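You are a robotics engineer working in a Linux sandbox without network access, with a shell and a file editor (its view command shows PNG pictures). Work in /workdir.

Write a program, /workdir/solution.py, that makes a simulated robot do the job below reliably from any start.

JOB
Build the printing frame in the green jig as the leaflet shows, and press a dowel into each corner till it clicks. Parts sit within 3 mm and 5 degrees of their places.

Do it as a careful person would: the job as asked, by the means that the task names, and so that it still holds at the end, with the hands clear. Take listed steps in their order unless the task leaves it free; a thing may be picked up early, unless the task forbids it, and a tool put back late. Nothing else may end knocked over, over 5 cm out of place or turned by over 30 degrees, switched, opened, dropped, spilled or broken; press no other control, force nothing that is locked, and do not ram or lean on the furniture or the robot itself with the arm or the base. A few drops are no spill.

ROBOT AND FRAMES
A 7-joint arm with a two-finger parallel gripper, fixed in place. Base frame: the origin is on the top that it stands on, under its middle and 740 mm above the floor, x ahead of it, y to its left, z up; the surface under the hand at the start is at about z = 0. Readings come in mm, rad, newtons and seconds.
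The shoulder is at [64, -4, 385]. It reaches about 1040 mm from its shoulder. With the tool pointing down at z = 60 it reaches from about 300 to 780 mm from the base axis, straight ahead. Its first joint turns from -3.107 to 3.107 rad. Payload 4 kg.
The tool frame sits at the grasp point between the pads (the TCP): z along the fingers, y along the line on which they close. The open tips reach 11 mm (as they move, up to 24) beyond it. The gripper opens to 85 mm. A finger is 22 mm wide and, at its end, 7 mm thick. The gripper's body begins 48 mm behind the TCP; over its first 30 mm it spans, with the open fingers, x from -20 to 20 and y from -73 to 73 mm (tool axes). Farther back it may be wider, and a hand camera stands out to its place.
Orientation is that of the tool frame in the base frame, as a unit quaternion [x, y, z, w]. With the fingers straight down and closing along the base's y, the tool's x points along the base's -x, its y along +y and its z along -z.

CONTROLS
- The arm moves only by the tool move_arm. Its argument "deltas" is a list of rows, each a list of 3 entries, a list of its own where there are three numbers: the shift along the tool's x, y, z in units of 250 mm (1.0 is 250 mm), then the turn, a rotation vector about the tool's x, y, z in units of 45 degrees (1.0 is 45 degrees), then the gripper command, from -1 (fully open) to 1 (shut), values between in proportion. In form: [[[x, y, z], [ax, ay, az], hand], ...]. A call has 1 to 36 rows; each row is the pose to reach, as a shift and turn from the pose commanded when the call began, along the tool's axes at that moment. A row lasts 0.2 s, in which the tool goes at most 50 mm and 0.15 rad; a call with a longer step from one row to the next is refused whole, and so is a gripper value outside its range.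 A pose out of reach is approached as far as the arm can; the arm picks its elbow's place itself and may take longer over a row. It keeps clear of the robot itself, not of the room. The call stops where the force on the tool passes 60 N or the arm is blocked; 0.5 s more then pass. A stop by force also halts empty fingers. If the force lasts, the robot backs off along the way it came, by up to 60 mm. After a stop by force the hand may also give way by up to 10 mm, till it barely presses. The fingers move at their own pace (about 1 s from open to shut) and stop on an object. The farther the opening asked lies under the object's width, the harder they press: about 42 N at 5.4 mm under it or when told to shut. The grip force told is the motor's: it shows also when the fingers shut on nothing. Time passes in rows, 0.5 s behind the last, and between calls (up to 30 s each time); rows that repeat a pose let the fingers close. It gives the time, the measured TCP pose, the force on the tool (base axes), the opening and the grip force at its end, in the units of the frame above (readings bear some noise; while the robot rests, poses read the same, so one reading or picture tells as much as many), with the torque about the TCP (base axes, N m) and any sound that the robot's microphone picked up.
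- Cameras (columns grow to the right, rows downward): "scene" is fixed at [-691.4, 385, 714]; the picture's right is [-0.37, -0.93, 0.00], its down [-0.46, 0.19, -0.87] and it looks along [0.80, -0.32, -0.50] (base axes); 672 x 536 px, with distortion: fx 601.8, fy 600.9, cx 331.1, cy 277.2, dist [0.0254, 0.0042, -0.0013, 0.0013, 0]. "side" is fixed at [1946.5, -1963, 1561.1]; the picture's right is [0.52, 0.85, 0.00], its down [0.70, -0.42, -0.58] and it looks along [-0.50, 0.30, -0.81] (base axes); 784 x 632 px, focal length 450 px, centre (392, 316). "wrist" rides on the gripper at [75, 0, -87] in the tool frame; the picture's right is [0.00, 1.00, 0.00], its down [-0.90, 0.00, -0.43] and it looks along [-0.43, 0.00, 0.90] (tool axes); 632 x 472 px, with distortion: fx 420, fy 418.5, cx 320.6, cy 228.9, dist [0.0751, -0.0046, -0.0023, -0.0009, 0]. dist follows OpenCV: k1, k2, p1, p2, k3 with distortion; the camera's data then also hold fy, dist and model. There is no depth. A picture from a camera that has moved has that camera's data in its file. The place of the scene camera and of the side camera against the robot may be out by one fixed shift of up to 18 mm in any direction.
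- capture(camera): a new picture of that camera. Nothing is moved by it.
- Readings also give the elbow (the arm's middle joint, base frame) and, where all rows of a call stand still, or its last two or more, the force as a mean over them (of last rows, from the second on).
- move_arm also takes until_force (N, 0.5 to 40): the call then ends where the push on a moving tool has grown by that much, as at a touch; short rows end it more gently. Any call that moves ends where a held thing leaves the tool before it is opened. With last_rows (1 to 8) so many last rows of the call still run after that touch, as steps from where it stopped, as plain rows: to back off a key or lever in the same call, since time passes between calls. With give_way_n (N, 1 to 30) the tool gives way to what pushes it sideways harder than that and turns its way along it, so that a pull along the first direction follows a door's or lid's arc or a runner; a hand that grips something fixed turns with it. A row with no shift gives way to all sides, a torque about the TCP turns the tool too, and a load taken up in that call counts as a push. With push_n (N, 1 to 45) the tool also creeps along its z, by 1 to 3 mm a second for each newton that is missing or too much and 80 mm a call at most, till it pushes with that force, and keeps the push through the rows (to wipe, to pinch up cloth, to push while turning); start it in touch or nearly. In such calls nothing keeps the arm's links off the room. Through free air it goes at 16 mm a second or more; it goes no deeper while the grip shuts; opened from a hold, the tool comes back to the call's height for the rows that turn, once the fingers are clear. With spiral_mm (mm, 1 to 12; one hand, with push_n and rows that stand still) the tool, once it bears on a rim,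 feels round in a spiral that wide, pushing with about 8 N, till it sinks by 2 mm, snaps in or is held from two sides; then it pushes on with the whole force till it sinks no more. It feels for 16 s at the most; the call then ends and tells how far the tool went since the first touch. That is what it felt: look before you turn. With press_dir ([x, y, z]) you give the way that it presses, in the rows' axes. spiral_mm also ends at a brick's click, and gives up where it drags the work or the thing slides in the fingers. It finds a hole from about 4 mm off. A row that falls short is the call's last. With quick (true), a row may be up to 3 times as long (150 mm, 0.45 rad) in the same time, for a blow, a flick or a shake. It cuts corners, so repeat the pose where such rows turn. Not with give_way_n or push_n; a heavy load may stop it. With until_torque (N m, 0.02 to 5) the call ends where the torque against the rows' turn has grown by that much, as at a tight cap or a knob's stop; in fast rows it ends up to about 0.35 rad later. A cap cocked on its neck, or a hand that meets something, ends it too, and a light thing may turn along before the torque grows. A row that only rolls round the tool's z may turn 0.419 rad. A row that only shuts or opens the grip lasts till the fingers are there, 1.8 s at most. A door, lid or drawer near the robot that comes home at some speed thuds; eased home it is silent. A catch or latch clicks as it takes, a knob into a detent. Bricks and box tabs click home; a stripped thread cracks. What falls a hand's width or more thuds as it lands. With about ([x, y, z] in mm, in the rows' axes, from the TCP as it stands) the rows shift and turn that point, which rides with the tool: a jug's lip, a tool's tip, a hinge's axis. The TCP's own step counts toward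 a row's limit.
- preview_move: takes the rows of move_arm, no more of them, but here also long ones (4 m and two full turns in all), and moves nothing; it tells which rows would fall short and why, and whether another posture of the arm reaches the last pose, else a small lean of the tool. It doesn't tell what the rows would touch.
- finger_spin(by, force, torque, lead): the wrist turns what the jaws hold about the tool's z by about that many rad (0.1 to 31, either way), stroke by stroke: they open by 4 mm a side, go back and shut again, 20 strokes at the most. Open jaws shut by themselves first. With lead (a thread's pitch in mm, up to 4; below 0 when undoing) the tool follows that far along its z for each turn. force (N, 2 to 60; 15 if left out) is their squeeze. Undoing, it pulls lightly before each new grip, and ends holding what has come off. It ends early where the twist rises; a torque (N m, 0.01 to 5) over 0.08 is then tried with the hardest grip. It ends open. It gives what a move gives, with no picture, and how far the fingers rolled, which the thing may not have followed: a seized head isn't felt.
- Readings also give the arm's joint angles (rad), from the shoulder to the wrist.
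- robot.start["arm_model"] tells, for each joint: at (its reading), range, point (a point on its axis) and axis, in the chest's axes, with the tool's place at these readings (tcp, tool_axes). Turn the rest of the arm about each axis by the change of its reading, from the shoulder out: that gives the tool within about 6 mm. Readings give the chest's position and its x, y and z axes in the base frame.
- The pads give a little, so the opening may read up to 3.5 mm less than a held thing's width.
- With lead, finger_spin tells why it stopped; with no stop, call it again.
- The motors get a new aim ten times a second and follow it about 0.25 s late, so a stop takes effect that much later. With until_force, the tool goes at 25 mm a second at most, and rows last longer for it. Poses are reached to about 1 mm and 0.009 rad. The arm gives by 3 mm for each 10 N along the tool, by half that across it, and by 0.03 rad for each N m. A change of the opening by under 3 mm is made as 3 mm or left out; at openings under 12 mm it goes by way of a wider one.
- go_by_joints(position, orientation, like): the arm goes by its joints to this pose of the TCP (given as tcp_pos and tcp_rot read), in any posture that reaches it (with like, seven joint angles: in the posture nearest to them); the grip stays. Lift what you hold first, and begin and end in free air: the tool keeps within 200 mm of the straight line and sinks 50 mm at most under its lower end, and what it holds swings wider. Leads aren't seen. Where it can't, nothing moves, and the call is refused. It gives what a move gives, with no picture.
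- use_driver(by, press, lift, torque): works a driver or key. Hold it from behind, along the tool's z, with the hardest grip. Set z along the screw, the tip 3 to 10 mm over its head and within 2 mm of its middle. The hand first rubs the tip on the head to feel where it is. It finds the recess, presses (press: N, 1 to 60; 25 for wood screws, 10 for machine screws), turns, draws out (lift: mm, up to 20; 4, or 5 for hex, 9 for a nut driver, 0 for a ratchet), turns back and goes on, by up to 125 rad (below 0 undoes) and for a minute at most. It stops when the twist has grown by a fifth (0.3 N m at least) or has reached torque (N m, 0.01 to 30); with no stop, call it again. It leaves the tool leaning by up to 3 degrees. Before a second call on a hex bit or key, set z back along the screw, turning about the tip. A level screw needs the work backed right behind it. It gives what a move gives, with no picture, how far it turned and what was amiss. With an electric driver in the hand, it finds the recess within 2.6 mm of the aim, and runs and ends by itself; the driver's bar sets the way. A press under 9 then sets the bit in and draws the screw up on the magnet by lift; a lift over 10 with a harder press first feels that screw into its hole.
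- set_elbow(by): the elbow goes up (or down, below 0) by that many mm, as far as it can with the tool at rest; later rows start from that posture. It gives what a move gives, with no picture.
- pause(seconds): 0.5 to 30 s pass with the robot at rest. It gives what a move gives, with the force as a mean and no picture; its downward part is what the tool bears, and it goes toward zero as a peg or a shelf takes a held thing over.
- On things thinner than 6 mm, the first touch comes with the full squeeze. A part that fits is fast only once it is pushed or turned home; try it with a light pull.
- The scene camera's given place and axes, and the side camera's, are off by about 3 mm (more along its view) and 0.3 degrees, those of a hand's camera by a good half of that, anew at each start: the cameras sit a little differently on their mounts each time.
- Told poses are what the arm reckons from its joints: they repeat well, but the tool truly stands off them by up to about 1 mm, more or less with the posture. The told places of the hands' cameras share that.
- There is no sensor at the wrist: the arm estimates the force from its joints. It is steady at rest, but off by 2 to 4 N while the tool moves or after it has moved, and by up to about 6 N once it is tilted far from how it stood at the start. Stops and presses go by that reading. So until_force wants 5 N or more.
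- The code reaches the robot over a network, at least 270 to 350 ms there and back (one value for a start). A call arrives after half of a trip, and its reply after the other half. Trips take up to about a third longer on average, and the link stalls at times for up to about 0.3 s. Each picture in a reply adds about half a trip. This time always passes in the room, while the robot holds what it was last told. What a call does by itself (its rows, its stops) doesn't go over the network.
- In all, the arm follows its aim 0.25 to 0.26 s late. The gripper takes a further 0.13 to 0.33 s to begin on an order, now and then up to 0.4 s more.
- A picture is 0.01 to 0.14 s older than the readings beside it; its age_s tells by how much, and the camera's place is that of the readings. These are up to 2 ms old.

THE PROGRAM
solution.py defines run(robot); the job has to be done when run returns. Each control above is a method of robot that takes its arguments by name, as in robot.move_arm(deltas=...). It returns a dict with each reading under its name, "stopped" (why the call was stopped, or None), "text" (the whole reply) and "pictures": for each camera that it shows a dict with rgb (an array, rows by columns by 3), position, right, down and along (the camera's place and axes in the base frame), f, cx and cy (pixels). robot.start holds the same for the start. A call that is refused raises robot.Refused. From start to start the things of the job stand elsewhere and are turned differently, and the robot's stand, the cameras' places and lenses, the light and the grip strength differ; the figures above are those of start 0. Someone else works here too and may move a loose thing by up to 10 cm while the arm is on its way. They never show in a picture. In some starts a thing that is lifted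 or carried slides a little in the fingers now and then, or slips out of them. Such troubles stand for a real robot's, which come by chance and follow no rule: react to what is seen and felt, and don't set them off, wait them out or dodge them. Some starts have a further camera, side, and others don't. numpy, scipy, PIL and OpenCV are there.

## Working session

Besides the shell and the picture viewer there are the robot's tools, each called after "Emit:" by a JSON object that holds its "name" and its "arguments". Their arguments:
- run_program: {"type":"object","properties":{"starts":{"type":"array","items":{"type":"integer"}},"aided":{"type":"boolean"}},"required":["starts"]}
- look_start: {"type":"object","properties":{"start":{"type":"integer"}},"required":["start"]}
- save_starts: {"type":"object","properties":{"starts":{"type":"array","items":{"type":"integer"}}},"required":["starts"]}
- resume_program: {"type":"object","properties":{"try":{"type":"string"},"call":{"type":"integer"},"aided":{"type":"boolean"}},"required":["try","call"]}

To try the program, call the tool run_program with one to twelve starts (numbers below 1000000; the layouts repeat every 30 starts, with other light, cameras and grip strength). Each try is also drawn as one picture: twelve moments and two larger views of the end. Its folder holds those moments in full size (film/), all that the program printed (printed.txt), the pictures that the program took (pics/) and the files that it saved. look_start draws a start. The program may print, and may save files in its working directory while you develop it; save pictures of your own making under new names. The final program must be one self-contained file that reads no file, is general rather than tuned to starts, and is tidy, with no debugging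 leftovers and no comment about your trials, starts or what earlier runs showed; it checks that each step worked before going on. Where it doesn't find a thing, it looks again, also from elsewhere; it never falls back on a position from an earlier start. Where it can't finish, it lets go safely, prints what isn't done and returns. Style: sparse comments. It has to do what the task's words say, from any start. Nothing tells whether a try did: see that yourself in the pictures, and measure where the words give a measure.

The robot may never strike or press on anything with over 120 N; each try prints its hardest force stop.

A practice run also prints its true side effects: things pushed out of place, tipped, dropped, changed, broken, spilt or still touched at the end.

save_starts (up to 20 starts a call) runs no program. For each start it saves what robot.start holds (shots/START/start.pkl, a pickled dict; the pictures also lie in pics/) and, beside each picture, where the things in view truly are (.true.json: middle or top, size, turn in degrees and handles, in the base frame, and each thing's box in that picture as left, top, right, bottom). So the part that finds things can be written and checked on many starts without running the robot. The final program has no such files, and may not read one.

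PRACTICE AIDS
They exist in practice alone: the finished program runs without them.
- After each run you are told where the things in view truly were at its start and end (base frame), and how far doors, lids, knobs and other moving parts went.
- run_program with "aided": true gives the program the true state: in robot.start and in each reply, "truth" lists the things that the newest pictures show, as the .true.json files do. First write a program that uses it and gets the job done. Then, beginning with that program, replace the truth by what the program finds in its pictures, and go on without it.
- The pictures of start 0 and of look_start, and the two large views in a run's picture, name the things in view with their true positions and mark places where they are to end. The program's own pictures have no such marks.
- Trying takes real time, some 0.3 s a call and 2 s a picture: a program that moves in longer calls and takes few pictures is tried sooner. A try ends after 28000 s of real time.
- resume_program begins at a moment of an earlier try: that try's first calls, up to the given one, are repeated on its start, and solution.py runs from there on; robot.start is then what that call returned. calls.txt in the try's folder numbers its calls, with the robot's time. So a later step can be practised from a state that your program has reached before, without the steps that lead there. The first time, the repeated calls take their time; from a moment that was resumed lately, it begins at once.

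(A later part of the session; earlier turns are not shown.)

```bash
cd /workdir; cat src/50_find.py
```

```text
# ---------------------------------------------------------------- finding things

def kept(work):
    """Works an image out once for each view."""
    def image(view):
        if work not in view.images:
            view.images[work] = work(view)
        return view.images[work]
    return image


@kept
def greenness(view):
    return ramp(view.tones()[0], -0.12, -0.22)


@kept
def woodness(view):
    a, b, _ = view.tones()
    return ramp(a, 0.08, 0.13) * ramp(a, 0.55, 0.45) * ramp(b, 0.04, 0.1)


@kept
def pinkness(view):
    a, b, g = view.tones(1.0)
    pink = ramp(a - 0.25 * b + 0.03 * g, 0.18, 0.215) * ramp(a, 0.55, 0.45) * ramp(g, -1.6, -1.2) * ramp(b, 0.08, 0.14)
    filled = cv2.morphologyEx(pink, cv2.MORPH_CLOSE, cv2.getStructuringElement(cv2.MORPH_ELLIPSE, (25, 25)))
    return np.where(view.raw[..., 0] > 225, filled, pink)


def paperness(view):
    a, b, g = view.tones(2.0)
    paper = ramp(a - b, 0.015, 0.045) * ramp(a, 0.1, 0.07) * ramp(g, -0.35, -0.1)
    plain = ramp(np.abs(a), 0.1, 0.06) * (1 - paper)
    return paper - 0.7 * plain


@kept
def paleness(view):
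    return np.log(np.maximum(view.rgb @ np.float32(PALE), 5) / 88)


class Chart:
    """A level grid on which views are laid over each other, to search them for a pattern."""

    def __init__(self, views, area, step, boxes):
        self.views, self.step, self.boxes = views, step, boxes
        x, y = (np.arange(low, high + step, step) for low, high in np.transpose(area))
        self.xy = grid(x, y).reshape(len(x), len(y), 2)

    def layers(self, z, images):
        """Each view's image at the height z, and where the view sees that."""
        points = np.dstack([self.xy, np.full(self.xy.shape[:2], z)])
        return [(view.sample(image, view.project(points)), view.sees(points, self.boxes))
                for view, image in zip(self.views, images)]

    @staticmethod
    def mean(layers):
        return sum(values * seen for values, seen in layers) / np.maximum(sum(seen for _, seen in layers), 1)

    def slopes(self, layers):
        """Gradients along x and y, at most 1 long."""
        slopes = []
        for values, seen in layers:
            slope = np.array(np.gradient(cv2.GaussianBlur(values, (0, 0), 2.0 / self.step), self.step))
            slopes.append((slope / np.maximum(np.hypot(*slope), 0.05), ndimage.binary_erosion(seen, iterations=2)))
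        return self.mean(slopes)

    def search(self, layers, pattern, radius, yaws, count=1, apart=20):
        """Best places as (score, x, y, yaw); pattern(u, v, yaw) weighs each layer in the thing's frame."""
        ticks = np.arange(-np.ceil(radius / self.step), np.ceil(radius / self.step) + 1) * self.step
        x, y = np.meshgrid(ticks, ticks, indexing="ij")
        layers = [np.float32(layer) for layer in layers]
        best, turned = np.full(self.xy.shape[:2], -np.inf), np.zeros(self.xy.shape[:2])
        for yaw in yaws:
            c, s = np.cos(yaw), np.sin(yaw)
            score = sum(cv2.filter2D(layer, -1, np.float32(kernel), borderType=cv2.BORDER_CONSTANT)
                        for layer, kernel in zip(layers, pattern(c * x + s * y, c * y - s * x, yaw)))
            turned[score > best] = yaw
            best = np.maximum(best, score)
        peaks = np.argwhere((best == ndimage.maximum_filter(best, int(apart / self.step) | 1)) & (best > 0))
        found = [(best[i, j], *self.xy[i, j], turned[i, j]) for i, j in peaks]
        return sorted(found, reverse=True)[:count]


def patch(u, v, half_u, half_v, soft=3.0):
    return ramp(np.abs(u), half_u + soft / 2, half_u - soft / 2) * ramp(np.abs(v), half_v + soft / 2, half_v - soft / 2)


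def share(weights):
    return weights / weights.sum()


def turns(end, step):
    return np.arange(0, end, step) * DEG


def best_fit(shape, guesses, views, loose, boxes, **options):
    fits = [Fit(shape, T, views, loose, boxes, **options) for T in guesses]
    return max(fits, key=lambda fit: fit.count, default=None)


def around(centre, half):
    return np.array([centre[:2]]) + [[-half], [half]]


WORKSPACE = np.array([(-520, -620), (1000, 1000)])


def blots(views, area, z, image, boxes, least, step=6.0):
    """Areas round the blots of one material that cover at least so many square mm."""
    chart = Chart(views, area, step, boxes)
    mask = chart.mean(chart.layers(z, [image(view) for view in views])) > 0.45
    labels, _ = ndimage.label(ndimage.binary_closing(mask, iterations=2))
    cells = [chart.xy[labels == k] for k in 1 + np.flatnonzero(np.bincount(labels.ravel())[1:] * step ** 2 > least)]
    return [np.array([xy.min(0) - 25, xy.max(0) + 25]) for xy in cells]


def find_leaflet(views):
    images, levels = [paperness(view) for view in views], (0, 30, 80, 130, 180, 230, 265)

    def pattern(u, v, yaw):
        for z in levels:
            across = v - (z - 136) / np.tan(LEAFLET_SLOPE)
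            if z in (0, 265):
                inward = across * (130 - z) > 0
                yield share(patch(u, across, 200, 16, 8) * inward) - share(patch(u, across, 200, 24, 8) * ~inward)
            else:
                yield share(patch(u, across, 210, 6, 8)) - 0.6 * share(patch(np.abs(u) - 230, across, 16, 6, 8))

    chart = Chart(views, WORKSPACE, 10.0, STAND)
    layers = [chart.mean(chart.layers(z, images)) for z in levels]
    found = [place for start in turns(360, 60)
             for place in chart.search(layers, pattern, 280, start + turns(60, 6), 2, 60)]
    found = sorted((place for place in found if place[0] > 2 and (flat(0, 0, 0, -place[3]) @ shift(*place[1:3]))[1, 3] > 200), reverse=True)
    log("leaflet", np.array(found[:3]))
    guesses = [flat(x, y, 136, yaw) @ turn(x=LEAFLET_SLOPE) for _, x, y, yaw in found[:2]]
    return best_fit(LEAFLET, guesses, views, (15, 6, 10, 0.3, 2, 2), STAND, reaches=(18, 12, 8, 4, 2))


def find_jig(views, area, boxes):
    def pattern(u, v, yaw):
        inside = patch(u, v, 175, 125, 5)
        rim = inside - patch(u, v, 157, 107, 5)
        return [share(rim) + 0.5 * share(patch(u, v, 110, 60, 5)) - share(patch(u, v, 193, 143, 5) - inside)]

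    guesses = []
    for part in blots(views, area, DECK, greenness, boxes, 15000):
        chart = Chart(views, part + [[-60], [60]], 5.0, boxes)
        green = chart.mean(chart.layers(DECK, [2 * greenness(view) - 1 for view in views]))
        guesses += [flat(x, y, 0, yaw) for score, x, y, yaw in chart.search([green], pattern, 245, turns(180, 3))
                    if score > 1]
    return best_fit(JIG, guesses, views, (8, 8, 1, 0.1, 0.1, 3), boxes, reaches=(10, 6, 4, 2.5, 1.5, 1))


def darkness(values, step):
    """How much darker than its surroundings a spot of a hole's size is."""
    size = int(17 / step) | 1
    closed = cv2.morphologyEx(values, cv2.MORPH_CLOSE, np.ones((size, size), np.uint8))
    return ramp(closed - values, 0.2, 0.8)


def find_rack(views, area, boxes):
    def pattern(u, v, yaw):
        inside = patch(u, v, 90, 115, 4)
        spots = sum(np.exp(-((u + 65) ** 2 + (v - y) ** 2) / 32) for y in (-75, -25, 25, 75))
        return (share(inside) - share(patch(u, v, 106, 131, 4) - inside),
                1.5 * (share(spots) - share(patch(u + 65, v, 10, 95))))

    guesses = []
    for part in blots(views, area, BOARD, woodness, boxes, 15000):
        chart = Chart(views, part, 4.0, boxes)
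        wood = chart.mean(chart.layers(BOARD, [2 * woodness(view) - 1 for view in views]))
        holes = chart.mean([(darkness(values, chart.step), seen)
                            for values, seen in chart.layers(18, [paleness(view) for view in views])])
        found = chart.search([wood, holes], pattern, 175, turns(360, 4), 2)
        log("rack", np.array(found))
        guesses += [flat(x, y, 0, yaw) @ shift(-65) for score, x, y, yaw in found if score > 1]
    return best_fit(RACK, guesses, views, (8, 8, 0.7, 0.1, 0.1, 3), boxes, reaches=(8, 5, 3, 2, 1))


def bar_places(shape, views, area, boxes, level):
    chart = Chart(views, area, 3.0, boxes)
    pale = chart.layers(level, [paleness(view) for view in views])
    wood = chart.mean(chart.layers(level, [2 * woodness(view) - 1 for view in views]))
    seen = np.max([seen for _, seen in pale], 0)
    holes = chart.mean([(darkness(values, chart.step), seen) for values, seen in pale])
    end = shape.length / 2

    def pattern(u, v, yaw):
        sides = share(patch(u, np.abs(v) - BAR_WIDTH / 2, end, 1.5))
        ends = share(patch(np.abs(u) - end, v, 1.5, 11))
        du, dv = -0.25 * ends * np.sign(u), -sides * np.sign(v)
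        inside = share(patch(u, v, end, 10))
        spots = share(np.exp(-((np.abs(u) - shape.hole_at) ** 2 + v ** 2) / 30))
        return (np.cos(yaw) * du - np.sin(yaw) * dv, np.sin(yaw) * du + np.cos(yaw) * dv,
                0.6 * inside, 0.4 * spots - 1.5 * inside, -0.8 * inside)

    return chart.search([*chart.slopes(pale), wood, holes, seen], pattern, end + 6, turns(180, 2), 6, 24)


BAR_FLAT, BAR_LOOSE = (8, 6, 1, 0.3, 0.5, 3), (8, 6, 4, 8, 3, 3)


def overlap(part, boxes):
    """The share of a part's core that lies inside the boxes."""
    core = part.core
    return np.mean(np.min([box.distance(core) for box in boxes] + [np.ones(len(core))], 0) < 0)


def in_line(a, b, eye):
    """Whether most of one of two parts shows in front of or behind the other."""
    return any(np.any([box.hides(eye, 2 * p.core - eye) for box in q.boxes], 0).mean() > 0.6 for p, q in ((a, b), (b, a)))


def sift(fits, least, taken):
    """The good fits as parts, best first, without those that clash with a better one or with the boxes taken."""
    parts, taken = [], list(taken)
    for fit in sorted(fits, key=lambda fit: -fit.share):
        part = Part(fit.shape, fit.T, fit.views)
        log("  sift", fit.shape.length, fit.T[:3, 3], fit.share, fit.count, overlap(part, taken))
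        if fit.share > least and overlap(part, taken) < 0.35:
            if not any(in_line(part, other, fit.views[-1].eye) for other in parts):
                parts.append(part)
                taken += part.boxes
    return parts


def ground(xy, boxes):
    """Height of the top of whatever lies at these places."""
    height = np.zeros(len(xy))
    for box in boxes:
        top = box.T[2, 3] + np.abs(box.T[2, :3]) @ box.half + box.radius
        over = box.distance(np.c_[xy, np.full(len(xy), box.T[2, 3])]) < 0
        height[over] = np.maximum(height[over], top)
    return height


def find_bars(shapes, views, area, screens, boxes, taken):
    """Bars that lie on the table, on the boxes or on each other."""
    def rests(fit):
        spheres = placed(fit.shape.spheres, fit.T)
        return -6 < (spheres[:, 2] - spheres[:, 3] - ground(spheres[:, :2], boxes + under)).min() < 13

    def fits_from(shape, T):
        fits = [Fit(shape, T, views, loose, screens, (8, 6, 4, 2.5, 1.5, 1)) for loose in (BAR_FLAT, BAR_LOOSE)]
        return list(filter(rests, fits))

    found = []
    for level in (BOARD + BAR_HEIGHT, FRAME_TOP + 6):
        under = [box for bar in sift(found, 0.7, taken) for box in bar.boxes]
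        fits = [fit for part in blots(views, area, level, woodness, screens, 2500) for shape in shapes
                for score, x, y, yaw in bar_places(shape, views, part, screens, level) if score > 0.2
                for fit in fits_from(shape, flat(x, y, level - BAR_HEIGHT / 2, yaw))]
        sure = [box for bar in sift(found + fits, 0.88, taken) for box in bar.boxes]
        found += fits + [fit for bar in sift(fits, 0.42, taken + sure)[:2] for shape in shapes
                         for along in range(-96, 97, 12) for fit in fits_from(shape, bar.T @ shift(along))]
    return sift(found, 0.7, taken)


def lying(x, y, z, yaw, slope=0.0):
    """Pose of a dowel whose axis points along yaw; its x axis points down."""
    return flat(x, y, z, yaw) @ turn(y=np.pi / 2 - slope)


def resting(x, y, yaw, boxes):
    """How a dowel comes to rest at this place."""
    s = span(-16.5, 16.5, 1.5)
    height = ground(np.array([x, y]) + s[:, None] * (np.cos(yaw), np.sin(yaw)), boxes)
    slopes = np.arange(-40, 41) * DEG
    middles = (height - np.tan(slopes)[:, None] * s).max(1) + DOWEL_RADIUS / np.cos(slopes)
    return lying(x, y, middles.min(), yaw, slopes[middles.argmin()])


def pink_share(T, views, boxes):
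    """How pink the dowel's visible middle is."""
    axis = apply(T, span(-13, 13, 2.6)[:, None] * UP)
    values = []
    for view in views:
        points = axis + 4 * unit(view.eye - axis)
        values += view.sample(pinkness(view), view.project(points))[view.sees(points, boxes)].tolist()
    return np.sum(values) / max(len(values), 6)


def dowel_places(view, area, boxes):
    """Points at the table's height behind which the view shows something like a dowel, with its heading."""
    def pattern(u, v, yaw):
        body = patch(u, v, 17, 4.5, 1.5)
        return [share(body) - 0.45 * share(patch(u, v, 22, 11, 1.5) - patch(u, v, 18, 6.5, 1.5))]

    places = []
    for part in blots([view], area, 8, pinkness, boxes, 60, 3.0):
        chart = Chart([view], part, 1.5, boxes)
        found = chart.search([chart.mean(chart.layers(8, [pinkness(view)]))], pattern, 26, turns(180, 6), 6, 14)
        places += [(np.array([x, y, 8]), yaw) for score, x, y, yaw in found if score > 0.3]
    return places


def stands(T):
    return abs(T[2, 2]) > 0.85


def fit_dowel(T, views, screens, boxes, play=4.0):
    """Fits a dowel that stands, or that lies as the boxes under it let it."""
    def fit_from(T, loose, reaches):
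        fit = Fit(DOWEL, T, views, loose, screens + boxes, reaches)
        fit.share = (0.3 + 0.7 * fit.share) * pink_share(fit.T, views, screens + boxes)
        fit.last_share = (0.3 + 0.7 * fit.last_share) * pink_share(fit.T, views[-1:], screens + boxes)
        return fit

    reaches = (play, 0.75 * play, 2, 1.5, 1)
    if stands(T):
        return fit_from(pose(T[:3, 3]), (play / 2, play / 2, 1.5, 2, 2, 0.01), reaches)
    free = fit_from(T, (1.0, play, play, 12, 4, 0.01), reaches)
    rest = resting(*free.T[:2, 3], np.arctan2(free.T[1, 2], free.T[0, 2]), boxes)
    snapped = fit_from(rest, (0.05, 2, 2, 5, 0.2, 0.01), (2.5, 1.5, 1, 1))
    return snapped if snapped.share > free.share - 0.12 else free


def find_dowels(views, area, screens, boxes, sockets, taken):
    """Dowels that lie or stand on the boxes or the table, or stand in the sockets.

    In a single view a lying dowel can look like a standing one; in doubt it is then given as standing.
    """
    guesses, view = [T for T in sockets if pink_share(T, views, screens) > 0.6], views[-1]
    levels = np.array([0, BOARD, 18, DECK, 30, FRAME_TOP])

    def at_height(point, z):
        return (point + (view.eye - point) * (z - point[2]) / (view.eye[2] - point[2]))[:2]

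    for point, yaw in dowel_places(view, area, screens):
        for z in levels + DOWEL_RADIUS:
            x, y = at_height(point, z)
            supported = np.abs(ground((x, y) + 5 * circle(8)[:, :2], boxes) + DOWEL_RADIUS - z).min() < 1.5
            for T in (resting(x, y, yaw, boxes), lying(x, y, z, yaw)):
                if supported and abs(T[2, 3] - z) < 4 and all(
                        norm(T[:3, 3] - G[:3, 3]) > 2 or abs(T[:3, 2] @ G[:3, 2]) < 0.99 for G in guesses):
                    guesses.append(T)
    for blot in blots([view], area, 8, pinkness, screens, 60, 3.0):
        for z in levels:
            xy = at_height(np.r_[blot.mean(0), 8], z + DOWEL_LENGTH / 2)
            if abs(ground(xy[None], boxes)[0] - z) < 1.5:
                guesses.append(shift(*xy, z + DOWEL_LENGTH / 2))
    fits = [fit_dowel(T, views, screens, boxes) for T in guesses]
    for fit in fits:
        fit.share += 0.05 * (stands(fit.T) and len(views) == 1)
    return sift([fit for fit in fits if stands(fit.T) or overlap(Part(DOWEL, fit.T), boxes) < 0.35], 0.55, taken)
```

```bash
cd /workdir; cat src/60_look.py src/70_hands.py
```

```text
# ---------------------------------------------------------------- looking round

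def ring_of_boxes(inner, height):
    return [Box(flat(60, 0, 0, a) @ shift(inner + 200), (200, 100 + 0.7 * inner, height)) for a in turns(360, 30)]


class Bench:
    """The arm, its camera and what is known of the things on the table."""

    def __init__(self, robot):
        self.robot, self.arm = robot, Arm(robot)
        self.planner = self.arm.planner
        picture = robot.start["pictures"]["wrist"]
        self.camera = Camera(inv(self.arm.T) @ camera_pose(picture))
        self.view = View(picture, self.camera, self.arm.width)
        self.leaflet = self.jig = self.rack = None
        self.loose, self.laid = [], {}

    def boxes(self, but=()):
        """The boxes of all the low things."""
        parts = [self.jig, self.rack] + self.loose + [self.in_jig(slot) for slot in self.laid if slot not in but]
        return [box for part in parts if part and part not in but for box in part.boxes]

    def screens(self):
        return STAND + (self.leaflet.boxes if self.leaflet else [])

    def in_jig(self, slot):
        return self.laid.get(slot, slot).moved(self.jig.T)

    def carried(self, view):
        return self.arm.held.moved(view.tool).boxes if self.arm.held else []

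    def snap(self):
        self.view = View(self.robot.capture(camera="wrist")["pictures"]["wrist"], self.camera, self.arm.width)
        note_view(self.view)
        return self.view

    def travel(self, options):
        """Goes to the cheapest of the options (cost, pose, posture) that there is a way to; gives its index."""
        self.planner.things = self.boxes()
        costs = [cost + 0.4 * np.abs(q - self.arm.q).max() + 0.08 * np.abs(q - self.arm.q).sum()
                 for cost, _, q in options]
        for k in np.argsort(costs)[:5]:
            if self.arm.go(*options[k][1:]):
                return k
        raise Trouble("there is no way for the arm")

    def look(self, points, distance, unlike=(), apart=25 * DEG, like=()):
        """Takes a picture of the points from about that far, and from a side unlike that of other views."""
        points = np.atleast_2d(points)
        centre = (points.min(0) + points.max(0)) / 2
        if not self.arm.held:
            self.arm.open(85)
        view, choices = self.view.imagined(np.eye(4), self.arm.width), []
        sight = view.rays([(view.centre[0], 0.34 * view.size[1])])[0]
        ahead = np.arctan2(-sight[0], sight[2])
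        for yaw, pitch, roll, far in grid(turns(360, 22.5), np.array([-30, -15, 0, 15, 30]) * DEG,
                                          np.array([-25, 0, 25]) * DEG, [1, 1.25]):
            T = turn(z=yaw) @ DOWNWARD @ turn(x=roll) @ turn(y=ahead + pitch)
            ray = T[:3, :3] @ sight
            T[:3, 3] = centre - far * distance * ray - T[:3, :3] @ view.eye
            cost = 10 * (1 + ray[2]) + 2 * (far - 1)
            cost += sum(10 * max(0, apart - np.arccos(min(1, ray @ unit(centre - other.eye)))) for other in unlike)
            cost += sum(1 + T[:2, 0] @ other.tool[:2, 0] for other in like)
            choices.append((cost + 12 * (1 - view.imagined(T).sees(points, self.screens()).mean()), T))
        self.planner.things, options = self.boxes(), []
        for cost, T in sorted(choices, key=lambda choice: choice[0]):
            if len(options) > 20 and cost > min(option[0] for option in options) + 1:
                break
            postures, _, strains = self.planner.follow([T])
            if len(postures):
                clear = self.planner.gap(postures, self.arm.spheres()) > 22
                options += [(cost + strain, T, q) for q, strain in zip(postures[clear], strains[clear])]
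        self.travel(options)
        return self.snap()

    def sweep(self, azimuths, radius=470):
        return [self.look((60 + radius * np.cos(a), radius * np.sin(a), 0) + grid([-60, 60], [-60, 60], [0]), 620)
                for a in np.array(azimuths) * DEG]

    def survey(self):
        """Finds the leaflet and the jig, and calibrates the camera on the jig. Gives the wide views."""
        self.arm.line(raised(self.arm.aim, max(0, 400 - self.arm.aim[2, 3])))
        self.planner.room = ring_of_boxes(300, 262) + ring_of_boxes(700, 2000)
        views, jig, leaflet = [self.view], None, None
        for azimuths in ((130, 85, 45, 5, -35), (-60, -15, 25, 65, 105, 155)):
            views += self.sweep(azimuths)
            for view in views:
                view.note_grey()
            leaflet = find_leaflet(views)
            self.leaflet = Part(LEAFLET, leaflet.T) if leaflet and leaflet.share > 0.25 else None
            jig = find_jig(views, WORKSPACE, self.screens())
            if self.leaflet and jig and jig.share > 0.5:
                break
        if not self.leaflet or not jig or jig.share <= 0.5:
            raise Trouble("the jig or the leaflet is not to be seen")
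        wall = Box(flat(*self.leaflet.at[:2], 0, heading(self.leaflet.T)) @ shift(y=600), (1200, 490, 2000))
        self.planner.room = self.leaflet.boxes + [wall]
        self.jig = Part(JIG, levelled(jig.T))
        close = []
        for _ in range(3):
            close.append(self.look(self.jig_corners(), 360, like=close[-1:], unlike=close, apart=18 * DEG))
        self.jig.T = levelled(calibrate(self.camera, views + close, self.jig.T, self.screens()))
        return views

    def jig_corners(self):
        return apply(self.jig.T, grid([-165, 0, 165], [-115, 0, 115], [DECK]))

    def wooden_areas(self, views):
        areas = blots(views, WORKSPACE, 15, woodness, self.screens() + self.frame_boxes() + self.jig.boxes, 2500)
        return [area for area in areas if self.within_reach(area.mean(0))]

    def frame_boxes(self):
        return [box for slot in self.laid for box in self.in_jig(slot).boxes]

    def take_stock(self, views):
        """Finds the rack, and looks closely at whatever the views show of wood."""
        rack = find_rack(views, WORKSPACE, self.screens() + self.jig.boxes)
        self.rack = Part(RACK, levelled(rack.T)) if rack and rack.share > 0.5 else None
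        for area in self.wooden_areas(views):
            self.scan(area)

    def within_reach(self, xy):
        point = np.r_[xy, 30, 0][None]
        return 130 < norm(xy - self.arm.kin.shoulder[:2]) < 900 and clearance(point, self.planner.room) > 0

    def scan(self, area, unlike=()):
        """Looks at an area from above and notes the loose parts in it."""
        view = self.look(grid(*np.linspace(*area, 4).T, [15]), np.clip(0.65 * norm(area[1] - area[0]), 270, 400), unlike)
        self.take_note(view, area + [[-100], [100]])

    def take_note(self, view, area):
        screens = self.screens() + self.carried(view)
        walls = screens + self.jig.boxes + self.frame_boxes()
        self.loose = [part for part in self.loose if (np.clip(part.at[:2], *area) != part.at[:2]).any()
                      or view.sees(part.core, walls).mean() < (0.9 if part.shape is DOWEL else 0.5)]
        self.check_rack(view, area)
        self.loose += self.spot_bars(view, area, screens)
        dowels = self.spot_dowels([view], area, screens)
        upright = [dowel.at for dowel in dowels if stands(dowel.T)]
        if upright:
            log("upright", upright)
            dowels = self.spot_dowels([self.look(upright, 260, [view], 40 * DEG), view], area, screens)
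        self.loose = dowels + [part for part in self.loose if part.shape is not DOWEL
                               or not any(in_line(part, new, view.eye) or norm(part.at - new.at) < 9 for new in dowels)]
        for part in self.loose:
            log("loose", part.shape.name, part.at, np.degrees(Rotation.from_matrix(part.T[:3, :3]).as_euler("ZYX")))

    def loose_dowels(self):
        return [part for part in self.loose if part.shape is DOWEL]

    def taken(self):
        """The room that bars and the frame's dowels take up."""
        return self.frame_boxes() + [box for part in self.loose if part.shape is not DOWEL for box in part.boxes]

    def spot_bars(self, view, area, screens):
        """The rack's rail, with its holes, can look like a bar; so none is believed in line with it."""
        rail = [block((-14, 14), (-95, 95), (0, 26)).moved(self.rack.T)] if self.rack else []
        bars = find_bars(self.wanted(LONG, SHORT), [view], area, screens, self.boxes(), self.taken() + rail)
        return [bar for bar in bars if all(box.hides(view.eye, 2 * bar.core - view.eye).mean() < 0.8 for box in rail)]

    def spot_dowels(self, views, area, screens):
        sockets = [self.rack.T @ shift(0, y, 23) for y in (-75, -25, 25, 75)] if self.rack else []
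        in_frame = [self.in_jig(slot) for slot in self.laid if slot.shape is DOWEL]
        dowels = find_dowels(views, area, screens, self.boxes(but=self.loose_dowels()), sockets, self.taken())
        return [dowel for dowel in dowels if not any(in_line(dowel, other, views[-1].eye) for other in in_frame)]

    def wanted(self, *shapes):
        return [shape for shape in shapes if any(slot not in self.laid for slot in slots_for(shape))]

    def check_rack(self, view, area):
        if self.rack and not view.sees(apply(self.rack.T, [(0, -60, 18), (0, 60, 18)])).all():
            return
        boxes = self.screens() + self.jig.boxes + self.frame_boxes() + self.carried(view)
        fit = self.rack and Fit(RACK, self.rack.T, [view], (3, 3, 0.5, 0.05, 0.05, 1), boxes)
        if not fit or fit.share < 0.45:
            fit = find_rack([view], area, boxes)
        log("rack fit", fit and (fit.share, fit.T[:3, 3]))
        if fit and fit.share > 0.45:
            self.rack = Part(RACK, levelled(fit.T))

    def refit_jig(self, view, hidden):
        boxes = self.screens() + self.boxes(but=[self.jig]) + self.carried(view) + hidden
        return Fit(JIG, self.jig.T, [view], (3, 3, 0.4, 0.05, 0.05, 1), boxes)

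    def inspect(self, expected=()):
        """Looks at the jig from above and notes where it stands and where the bars lie in it."""
        hidden = [box for slot in expected for box in self.in_jig(slot).boxes]
        view = self.look(self.jig_corners(), 330)
        fit = self.refit_jig(view, hidden)
        log("inspect jig", fit.share, fit.T[:3, 3], heading(fit.T) / DEG)
        if fit.share < 0.55:
            views = [self.look(self.jig_corners(), 560, unlike=[view]), view]
            fit = find_jig(views, around(self.jig.at, 420), self.screens())
            if not fit or fit.share < 0.4:
                raise Trouble("the jig is not to be seen")
            twin = np.cos(heading(fit.T) - heading(self.jig.T)) < 0
            self.jig.T = levelled(fit.T) @ turn(z=np.pi * twin)
            view = self.look(self.jig_corners(), 330)
            fit = self.refit_jig(view, hidden)
        self.jig.T = levelled(fit.T)
        for slot in SLOTS[:4]:
            if slot in self.laid or slot in expected:
                self.check_bar(slot, view, hidden if slot in self.laid else [])
        return view

    def check_bar(self, slot, view, hidden):
        """Notes a bar as laid where the view shows it seated, and as gone where the jig shows through.

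        A short bar's ends may swing outward till dowels hold them.
        """
        bar, boxes = self.in_jig(slot), self.screens() + self.boxes(but=[slot]) + self.carried(view) + hidden
        swings = sorted(grid([0, 4, 8, 12], [0, 4, 8, 12]), key=sum) if slot.shape is SHORT and slot in self.laid else []
        fit = None
        for T in [bar.T] + [self.jig.T @ swung(slot, *ends) for ends in swings]:
            if not fit or fit.share < 0.8:
                new = Fit(slot.shape, T, [view], (1.5, 1.5, 0.5, 0.3, 0.1, 0.6), boxes, (4, 2.5, 1.5, 1))
                fit = new if not fit or new.share > fit.share + 0.05 else fit
        off = misfit(slot.shape, self.jig.T @ slot.T, fit.T)
        log("check", slot.shape.name, fit.share, off, (inv(self.jig.T) @ fit.T)[:3, 3])
        if fit.share > 0.7 and (off < (2.6, 15 if swings else 2.6, 2.6)).all():
            T = inv(self.jig.T) @ fit.T
            self.laid[slot] = Part(slot.shape, raised(levelled(T), BAR_LEVEL))
        elif view.sample(greenness(view), view.project(bar.core)).mean() > 0.4:
            self.laid.pop(slot, None)


def swung(slot, first, second):
    """A short bar's place, with its ends that far outward."""
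    outward = np.sign(slot.at[0])
    return shift(outward * (first + second) / 2) @ slot.T @ turn(z=outward * (first - second) / SHORT.length)


def misfit(shape, A, B):
    """How far the ends of a bar at B lie from those at A: along, across and above it."""
    ends = np.array([(-0.5, 0, 0), (0.5, 0, 0)]) * shape.length
    D = inv(A) @ B
    return np.abs(apply(D @ turn(z=np.pi * (D[0, 0] < 0)), ends) - ends).max(0)


# ---------------------------------------------------------------- taking and carrying

class Held(Part):
    """A part in the tool's frame, with its width between the fingers."""

    def __init__(self, shape, tool, width):
        super().__init__(shape, inv(tool))
        self.width = width
        self.release = width + 11


class Grip:
    """A way to take a part: the tool's pose in the part's frame, and how the part then sits in the tool."""

    def __init__(self, cost, tool, opening, held):
        self.cost, self.tool, self.opening, self.held = cost, tool, opening, held


class Leg:
    """A way from free air to a working pose and out again, with the postures that trace it."""

    def __init__(self, way_in, way_out, first, last, cost):
        self.way_in, self.way_out, self.T = way_in, way_out, way_out[0]
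        self.first, self.last, self.cost = first, last, cost


def fingertips(pitch, width, roll=0.0):
    """Pose of a tool that points down, with the lowest corners of its pads at the origin's height."""
    return shift(z=11 * abs(np.sin(pitch))) @ turn(x=roll) @ DOWNWARD @ turn(y=pitch) @ shift(z=-tip_reach(width))


def least_gap(spheres, corners, boxes, step=12.0, floor=0.0):
    return clearance(swept(spheres, trace(list(corners), step)), boxes, floor).min()


def hover_height(held):
    """How far above its place a part is clear of what it goes between."""
    return 28.0 if held and held.shape is SHORT else 17.0


class Hands(Bench):
    """Takes parts up and brings them to their places."""

    def __init__(self, robot):
        super().__init__(robot)
        self.last_grip, self.failed_grips = None, []

    def way_up(self, T, hand, held, boxes, high):
        """Corners of a clear way from T into free air; it slides out low from under whatever overhangs."""
        fixed, up = self.planner.fixed(), unit(UP - T[:3, 1] * T[2, 1])
        spheres, lean = np.r_[hand, load_spheres(held)], np.r_[hand, load_spheres(held) - (0, 0, 0, 3)]
        low = pose(hover_height(held) * up) @ T
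        if least_gap(lean, [T, low], fixed, floor=-np.inf) < 4:
            return None
        for reach in (0, 30, 60, 100, 150):
            ways = [[T, low, pose(reach * side + 32 * up) @ T, pose(reach * side + high * up) @ T]
                    for side in circle(12 if reach else 1)]
            ways = [way for way in ways if least_gap(spheres, way[-1:], fixed) > 18]
            gaps = [min(least_gap(lean, way[1:3], fixed) - 4, least_gap(spheres, way[2:], fixed) - 6,
                        least_gap(spheres, way[1:], boxes) + 10 * (reach == 0) - 2) for way in ways]
            if max(gaps, default=0) > 0:
                return ways[np.argmax(gaps)]
        return None

    def leg(self, T, coming, leaving, boxes, high=80):
        """A leg to the tool pose T; coming and leaving are the opening and the part held on either way."""
        ways, crowding = [], 0.0
        up = unit(UP - T[:3, 1] * T[2, 1])
        hands = [hand_spheres(opening, fine=True) for opening, _ in (coming, leaving)]
        for hand in hands:
            low = pose(1.8 * up) @ T
            if clearance(placed(hand, low), boxes) < 1.2 or least_gap(hand, [low, pose(40 * up) @ T], boxes, 4) < 1.2:
                return None
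            crowding = max(crowding, 5 - least_gap(hand, [pose(5 * up) @ T, pose(20 * up) @ T], boxes, 5))
        if not len(self.arm.kin.postures(T)):
            return None
        for hand, (_, held) in zip(hands, (coming, leaving)):
            ways.append(self.way_up(T, hand, held, boxes, high))
            if ways[-1] is None:
                return None
        way_in, way_out = ways[0][::-1], ways[1]
        first, last, cost = self.planner.follow(trace(way_in + way_out[1:], 45))
        return Leg(way_in, way_out, first, last, cost + 0.5 * crowding) if len(first) else None

    def legs_for(self, held, goals, but=()):
        """Legs that put the held part at one of the goals."""
        boxes = self.boxes(but)
        legs = [self.leg(goal @ inv(held.T), (held.width, held), (held.release, None), boxes) for goal in goals]
        return [leg for leg in legs if leg]

    def hidden(self, part, leg):
        """Whether other things hide the part from the start of a leg."""
        eye, boxes = self.view.imagined(leg.way_in[0]).eye, self.screens() + self.boxes(but=[part])
        return np.any([box.hides(eye, part.core) for box in boxes], 0).mean() > 0.5

    def choose(self, part, grips, goals):
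        """The cheapest grip that takes the part and can also put it at a goal, as (cost, grip, leg); or None."""
        def price(grip):
            T = part.T @ grip.tool
            return grip.cost + 1.5 * sum(norm(T[:3, 3] - F[:3, 3]) < 20 and np.trace(T[:3, :3] @ F[:3, :3].T) > 2.8
                                         for F in self.failed_grips)

        boxes, best, known = self.boxes(but=[part]), None, {}
        for own, grip in sorted(((price(grip), grip) for grip in grips), key=lambda priced: priced[0]):
            if best and own > best[0] - 1.2:
                break
            key = grip.held.T.round(2).tobytes()
            if known.get(key) == []:
                continue
            pick = self.leg(part.T @ grip.tool, (grip.opening, None), (grip.held.width, grip.held), boxes)
            if not pick:
                continue
            if key not in known:
                known[key] = self.legs_for(grip.held, goals(grip.held), [part])
            if known[key]:
                first, cost = (np.concatenate([getattr(leg, name) for leg in known[key]]) for name in ("first", "cost"))
                pick.cost += (cost + 0.3 * np.abs(pick.last[:, None] - first).max(2)).min(1)
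                total = own + pick.cost.min() + 2.5 * self.hidden(part, pick)
                if not best or total < best[0]:
                    best = total, grip, pick
        log("choose", part.at, best and (round(best[0], 1), round(best[1].cost, 1), best[1].held.width, best[1].opening, best[1].held.T[:3, 3], best[2].T[:3, 2], len(known)))
        return best

    def enter(self, legs):
        """Goes to the start of the cheapest leg."""
        options = [(cost, leg.way_in[0], q) for leg in legs for q, cost in zip(leg.first, leg.cost)]
        return [leg for leg in legs for _ in leg.first][self.travel(options)]

    def approach(self, part, choice, choose, refit, opening=0):
        """Goes over a loose part and looks at it again. Gives the grip, and the leg put right by that look."""
        for _ in range(3):
            _, grip, leg = choice
            self.last_grip, change = leg.T, np.eye(4)
            self.arm.open(max(grip.opening, opening))
            self.enter([leg])
            if not self.hidden(part, leg):
                views = part.views[-1:] + [self.snap()]
                fit = refit(views)
                log("hover fit", fit.share, fit.last_share, fit.T[:3, 3], fit.T[:3, 3] - part.at, np.degrees(rotvec(fit.T @ inv(part.T))))
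                if fit.last_share < 0.55:
                    raise Trouble("the " + part.shape.name + " is not where it was")
                change, part.T, part.views = fit.T @ inv(part.T), fit.T, views
            if norm(apply(change, leg.T[:3, 3]) - leg.T[:3, 3]) < 2.5 and norm(rotvec(change)) < 5 * DEG:
                self.arm.open(grip.opening)
                way_in, way_out = ([change @ T for T in way] for way in (leg.way_in, leg.way_out))
                return grip, Leg(way_in, way_out, leg.first, leg.last, leg.cost)
            choice = choose()
            if not choice:
                break
        raise Trouble("no grip reaches the " + part.shape.name)

    def close_on(self, part, grip):
        self.arm.grip(grip.held.width - 8 if grip.held.width > 20 else 0)
        if not -3.5 < self.arm.width - grip.held.width < 3:
            raise Trouble("the fingers did not close on the " + part.shape.name)
        self.loose.remove(part)
        self.arm.held = copy.copy(grip.held)

    def holds(self):
        return bool(self.arm.held) and -4.5 < self.arm.width - self.arm.held.width < 3

    def check_hold(self):
        if not self.holds():
            raise Trouble("the " + self.arm.held.shape.name + " left the fingers")

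    def let_go(self, leg):
        """Opens the fingers and leaves by the leg's way out."""
        held, self.arm.held = self.arm.held, None
        self.arm.grip(held.release)
        start = pose((self.arm.aim[:3, 3] - leg.T[:3, 3]) * (1, 1, 0))
        self.arm.path([raised(self.arm.aim, 14)] + [start @ T for T in leg.way_out[2:]], 15)

    def spare_places(self, shape, upright=False):
        """Free places along the middle of the jig, where a part can be put down and taken anew."""
        if upright:
            places = [flat(u, 0, DECK + DOWEL_LENGTH / 2, yaw) for u in (0, -50, 50) for yaw in turns(360, 45)]
        elif shape is DOWEL:
            places = [lying(u, 0, DECK + DOWEL_RADIUS, yaw) for u in (0, -50, 50) for yaw in turns(360, 30)]
        else:
            places = [flat(0, 0, BAR_LEVEL, yaw + twin) for yaw in (0, -0.15, 0.15) for twin in (0, np.pi)]
        boxes = self.boxes(but=[self.jig])
        places = [self.jig.T @ T for T in places]
        return [T for T in places if clearance(placed(shape.spheres, T), boxes, -np.inf) > 12]

    def lay_down(self, places):
        """Lays the held part at one of the places and looks at it there."""
        held = self.arm.held
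        legs = self.legs_for(held, places)
        if not legs:
            raise Trouble("there is no place to put the " + held.shape.name + " down")
        leg = self.enter(legs)
        self.check_hold()
        self.arm.path(leg.way_in[1:-1], 15)
        self.arm.touch(raised(leg.T, -4), 6, 3)
        self.let_go(leg)
        self.scan(around((leg.T @ held.T)[:3, 3], 110))
```

```bash
cd /workdir; cat src/75_bars.py src/90_main.py
```

```text
# ---------------------------------------------------------------- bars

# A short bar's way in: along, outward, height of the lower shoulder, slope in degrees.
TUCK = [(-2.5, 1.5, 18, 3), (-2.5, 1.5, 6, 4.5), (2, 1.5, 6, 4.5), (2, 1.5, 5, 0), (0.3, 1.5, 4, 0), (0, 0, 3, 0)]


def bar_grips(bar):
    """Grips across the bar. Those toward the camera's end show the hole and the jig's stops in one picture."""
    shape = bar.shape
    offsets = {56: 0, 64: 0.3, 45: 0.8, 15: 2.5, -25: 3} if shape is LONG else {28: 0, 42: 0.3, 15: 1, -10: 2.5, -35: 3}
    grips = []
    for offset, depth, pitch, roll, opening, flip in grid(list(offsets), [15, 11], [0, -12, 12, -24, 24, -35, 35],
                                                          [0, -8, 8, -16, 16, -24, 24], [46, 37], [0, np.pi]):
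        cost = offsets[offset] + (depth < 15) * 0.6 + abs(pitch) / 25 + abs(roll) / 3.5 + (opening < 40) * 1.2
        at = shift(offset, 0, BAR_HEIGHT / 2 - depth)
        if roll == 0 or opening > 40:
            held = Held(shape, at @ fingertips(pitch * DEG, BAR_WIDTH), BAR_WIDTH)
            grips.append(Grip(cost, turn(z=flip) @ at @ fingertips(pitch * DEG, BAR_WIDTH, roll * DEG), opening, held))
    return grips


def fit_held_bar(held, view, wood):
    """Fits the bar where it was in the fingers and, if that is poor, also where it may have slid to."""
    def fit(T, reaches):
        return Fit(held.shape, view.tool @ T, [view], (3, 0.7, 1.5, 1, 1.5, 0.7), reaches=reaches, alike=wood)

    fits = [fit(held.T, (1.8, 1.2, 0.8, 0.8))]
    for along, pitch in sorted(grid(np.arange(-18, 19, 6), np.arange(-18, 19, 6)), key=norm):
        if max(f.share for f in fits) > 0.92:
            break
        slid = shift(z=15) @ turn(y=pitch * DEG) @ shift(z=-15) @ held.T @ shift(along)
        fits.append(fit(slid, (4.5, 3, 1.8, 1.2, 0.8)))
    doubts = [0] + [0.05 + 0.008 * misfit(held.shape, view.tool @ held.T, f.T)[0] for f in fits[1:]]
    best = fits[np.argmax([f.share - doubt for f, doubt in zip(fits, doubts)])]
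    return best if best is fits[0] else fit(inv(view.tool) @ best.T, (2.5, 1.8, 1.2, 0.8))


class Bars(Hands):
    """Lays the bars."""

    def bar_goal(self, slot):
        """Where a bar belongs in the jig; a short one also follows the holes of the long ones."""
        if slot.shape is LONG:
            return shift(y=0.25 * np.sign(slot.at[1])) @ slot.T
        holes = [apply(self.laid[bar].T, (np.sign(slot.at[0]) * LONG.hole_at, 0, 0)) for bar in slots_for(LONG)]
        x, y, _ = np.mean(holes, 0)
        return blend(slot.T, flat(x, y, slot.at[2], np.arctan2(*(holes[1] - holes[0])[1::-1])), 0.6)

    def bar_goals(self, slot):
        return [self.jig.T @ self.bar_goal(slot) @ turn(z=twin) for twin in (0, np.pi)]

    def take_bar(self, bar, choice, choose):
        def refit(views):
            return Fit(bar.shape, bar.T, views, (3, 3, 2, 2, 1, 1.5), self.screens() + self.boxes(but=[bar]))

        grip, leg = self.approach(bar, choice, choose, refit)
        self.arm.path(leg.way_in[:2])
        if self.arm.touch(leg.way_in[2], 10) or self.arm.touch(leg.T, 10):
            raise Trouble("the fingers met something beside the " + bar.shape.name)
        self.close_on(bar, grip)
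        self.arm.path(leg.way_out[1:], 15)
        self.gauge_bar(self.snap())

    def gauge_bar(self, view):
        """Measures how the bar sits in the fingers. Gives its pose."""
        self.check_hold()
        held = self.arm.held
        best = fit_held_bar(held, view, self.frame_boxes())
        log("gauge", best.share, best.count, misfit(held.shape, view.tool @ held.T, best.T), (inv(held.T) @ inv(view.tool) @ best.T)[:3, 3],
            np.degrees(rotvec(inv(held.T) @ inv(view.tool) @ best.T)))
        if best.share > 0.55:
            held.T = inv(view.tool) @ best.T
        return view.tool @ held.T

    def sight_bar(self, slot):
        """The held bar and its place, as one picture shows them; no place where the jig is not where it was."""
        view = self.snap()
        bar = self.gauge_bar(view)
        work = joined([Part(JIG, np.eye(4)), *self.laid.values()])
        jig = refind(work, self.jig.T, [view], (1.2, 1.2, 0.6, 0.1, 0.1, 0.15), self.screens() + self.carried(view), 0.5)
        log("jig in hand view", jig.share, jig.count, (inv(self.jig.T) @ jig.T)[:3, 3], np.degrees(rotvec(inv(self.jig.T) @ jig.T)))
        goal = jig.T @ self.bar_goal(slot)
        return bar, goal @ turn(z=np.pi * (goal[:3, 0] @ bar[:3, 0] < 0)) if jig.share > 0.45 else None

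    def line_up(self, slot, height):
        """Brings the held bar to that height over its place. Gives the place, or None."""
        for _ in range(2):
            bar, goal = self.sight_bar(slot)
            if goal is None:
                return None
            off = misfit(slot.shape, raised(goal, height), bar)
            log("line up", off)
            if off[:2].max() < 0.6 and off[2] < 1.5:
                break
            self.arm.path([raised(goal, height) @ inv(bar) @ self.arm.aim], 10)
        return goal

    def tuck_in(self, goal, tool):
        """Brings a short bar down between the long ones: one end first and up to its long bar, so that the other has room."""
        outward, ways = np.sign(goal[:2, 1] @ (goal[:2, 3] - self.jig.at[:2])), []
        for end in (-1, 1):
            shoulder = shift(end * (SHORT.length / 2 - LAP))
            way = [goal @ shift(end * along, outward * aside, height) @ shoulder @ turn(y=end * slope * DEG)
                   @ inv(shoulder) @ tool for along, aside, height, slope in TUCK]
            if len(self.planner.follow(way, self.arm.q)[0]):
                gap = min(least_gap(self.arm.spheres(), way, self.planner.fixed()), 15)
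                ways.append((gap - norm((way[1] - way[3])[:3, 3]) / 100, way))
        if ways and max(gap for gap, _ in ways) > 1:
            self.arm.path(max(ways, key=lambda way: way[0])[1], 2)

    def seat_bar(self, slot, goal, height):
        """Sets the bar down from that height; False where it does not go down to its place."""
        tool = inv(raised(goal, height)) @ self.arm.aim
        if slot.shape is SHORT:
            self.tuck_in(goal, tool)
        for radius in (0, 1.4, 2.4):
            if radius:
                self.arm.wiggle(raised(self.arm.aim, -1.5), radius)
            self.arm.touch(raised(goal, -1) @ tool, 7, 3)
            bar, seen = self.sight_bar(slot)
            off = misfit(slot.shape, goal if seen is None else seen, bar)
            log("set down", radius, off)
            if off[2] < 4.5:
                if seen is not None and slot.shape is SHORT and 0.9 < off[1] < 6:
                    self.arm.line(levelled(seen) @ inv(levelled(bar)) @ self.arm.aim, 1.5)
                return True
        return False

    def put_bar(self, slot):
        held = self.arm.held
        for _ in range(4):
            legs = self.legs_for(held, self.bar_goals(slot))
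            if not legs:
                raise Trouble("the " + slot.shape.name + " cannot be laid in this grip")
            leg, planned = self.enter(legs), held.T
            self.gauge_bar(self.snap())
            if misfit(slot.shape, planned, held.T).max() > 4:
                continue
            self.arm.path(leg.way_in[1:-1], 15)
            goal = self.line_up(slot, hover_height(held))
            if goal is not None and self.seat_bar(slot, goal, hover_height(held)):
                self.let_go(leg)
                self.inspect([slot])
                if slot not in self.laid:
                    raise Trouble("the " + slot.shape.name + " does not lie in its place")
                return
            self.arm.path(leg.way_in[-2::-1], 15)
            self.inspect()
        raise Trouble("the " + slot.shape.name + " did not go into its place")


# ---------------------------------------------------------------- the job

class Builder(Dowels):
    """Works through the leaflet's steps, and looks again whenever one fails."""

    def __init__(self, robot):
        super().__init__(robot)
        self.doubts = []
        self.failed = []

    def missing(self):
        return [slot for slot in SLOTS if slot not in (self.home if slot.shape is DOWEL else self.laid)]

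    def build(self):
        self.take_stock(self.survey())
        self.work()

    def work(self):
        troubles = [0] * (len(SLOTS) + 1)
        while True:
            try:
                if self.doubts:
                    self.recover()
                if not self.missing():
                    return
                self.step([slot for slot in self.missing() if slot.shape is self.missing()[0].shape])
            except Trouble as why:
                log("TROUBLE", why)
                troubles[len(self.missing())] += 1
                if max(troubles) > 10:
                    raise
                self.doubts.append(self.arm.T[:2, 3].copy())

    def step(self, slots):
        shape = slots[0].shape
        log("=====", shape.name, [slot.at for slot in slots])
        standing = [slot for slot in slots if slot in self.laid]
        if standing:
            self.press_dowel(standing[0])
            return self.inspect()
        parts = self.locate(shape)
        for slot in slots:
            if shape is DOWEL and self.fetch(parts, setting_grips, lambda held: self.hole_goals(slot, held)):
                return self.set_dowel(slot)
            if shape is not DOWEL and self.fetch(parts, bar_grips, lambda held: self.bar_goals(slot)):
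                self.put_bar(slot)
                if not self.wanted(SHORT):
                    save_state(self, "bars")
                    self.scan_dowels()
                return
        places = self.regrip_places() if shape is DOWEL else self.spare_places(shape)
        if self.fetch(parts, shifting_grips if shape is DOWEL else bar_grips, lambda held: places):
            return self.lay_down(places)
        part = min(parts, key=self.failures)
        self.failed.append(part.at)
        if shape is DOWEL and self.failures(part) > 1:
            return self.draw_out(part)
        self.loose = [other for other in self.loose if other not in parts]
        self.doubts += [other.at[:2] for other in parts]
        raise Trouble("no grip reaches a " + shape.name)

    def failures(self, part):
        return sum(norm(part.at - at) < 15 for at in self.failed)

    def fetch(self, parts, grips, goals):
        """Takes up the part that is easiest to take and bring to one of the goals; False where none can be."""
        def choose(part):
            return self.choose(part, grips(part), goals)

        choices = [(choice, part) for choice, part in zip(map(choose, parts), parts) if choice]
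        if not choices:
            return False
        choice, part = min(choices, key=lambda c: c[0][0] + self.failures(c[1]) + norm(c[1].at - self.jig.at) / 200)
        try:
            (self.take_dowel if part.shape is DOWEL else self.take_bar)(part, choice, lambda: choose(part))
        except Trouble:
            self.failed.append(part.at)
            self.failed_grips.append(self.last_grip)
            self.doubts.append(part.at[:2])
            raise
        return True

    def scan_dowels(self):
        spots = np.array([part.at[:2] for part in self.loose_dowels()])
        if len(spots):
            self.scan(np.array([spots.min(0) - 50, spots.max(0) + 50]))

    def locate(self, shape):
        """The loose parts of a shape; searches where none is known."""
        def known():
            return [part for part in self.loose if part.shape is shape]

        areas = self.search_areas(shape)
        while not known():
            area = next(areas, None)
            if area is None:
                raise Trouble("no " + shape.name + " is to be found")
            self.scan(area)
        return known()

    def search_areas(self, shape):
        if self.rack and shape is not LONG:
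            yield around(apply(self.rack.T, (20, 0, 0)), 160)
        yield around(self.jig.at, 200)
        views = self.sweep((130, 85, 45, 5, -35))
        yield from self.wooden_areas(views)
        for view in views * (shape is DOWEL):
            for area in blots([view], WORKSPACE, 8, pinkness, self.screens() + self.frame_boxes(), 90, 3.0):
                if self.within_reach(area.mean(0)):
                    yield around(area.mean(0), 90)
        places = [xy for xy in grid(np.arange(-300, 900, 200), np.arange(-500, 900, 200)) if self.within_reach(xy)]
        for xy in sorted(places, key=lambda xy: norm(xy - self.jig.at[:2]))[:14]:
            yield around(xy, 140)

    def back_off(self):
        """Opens fingers that hold nothing that they should, and rises into free air."""
        arm = self.arm
        if not self.holds():
            arm.held = None
            if arm.opening < max(arm.width - 1, 1):
                arm.grip(min(85, arm.width + 10))
        arm.line(raised(arm.T, 3), 3)
        if arm.aim[2, 3] < 110:
            way = self.way_up(arm.aim, hand_spheres(arm.width, fine=True), arm.held, [], 75)
            if way:
                arm.path(way[1:], 15)

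    def recover(self):
        """Frees the hand, and looks at the jig and wherever something went wrong."""
        self.back_off()
        if self.arm.held:
            self.put_away()
        self.take_note(self.inspect(), around(self.jig.at, 240))
        while self.doubts:
            xy = self.doubts[-1]
            self.doubts = [other for other in self.doubts if norm(other - xy) > 90]
            if norm(xy - self.jig.at[:2]) > 140:
                self.scan(around(xy, 170))

    def put_away(self):
        held = self.arm.held
        places = self.spare_places(held.shape)
        if held.shape is DOWEL and not self.legs_for(held, places):
            places = self.spare_places(DOWEL, upright=True)
        self.lay_down(places)

    def stand_clear(self):
        """Sets down whatever is held, if need be right where it is, and rises."""
        with suppress(Trouble):
            self.back_off()
            if self.arm.held:
                self.put_away()
        with suppress(Trouble):
            if self.arm.held:
                held, self.arm.held = self.arm.held, None
                self.arm.touch(raised(self.arm.aim, -self.arm.aim[2, 3]), 6)
                self.arm.grip(held.release)
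            self.back_off()


def run(robot):
    builder = Builder(robot)
    try:
        builder.build()
    except Trouble as why:
        print("Stopped:", why)
        builder.stand_clear()
    for slot in builder.missing():
        print("Not done: the %s at x %.0f, y %.0f mm in the jig" % (slot.shape.name, *slot.at[:2]))
```

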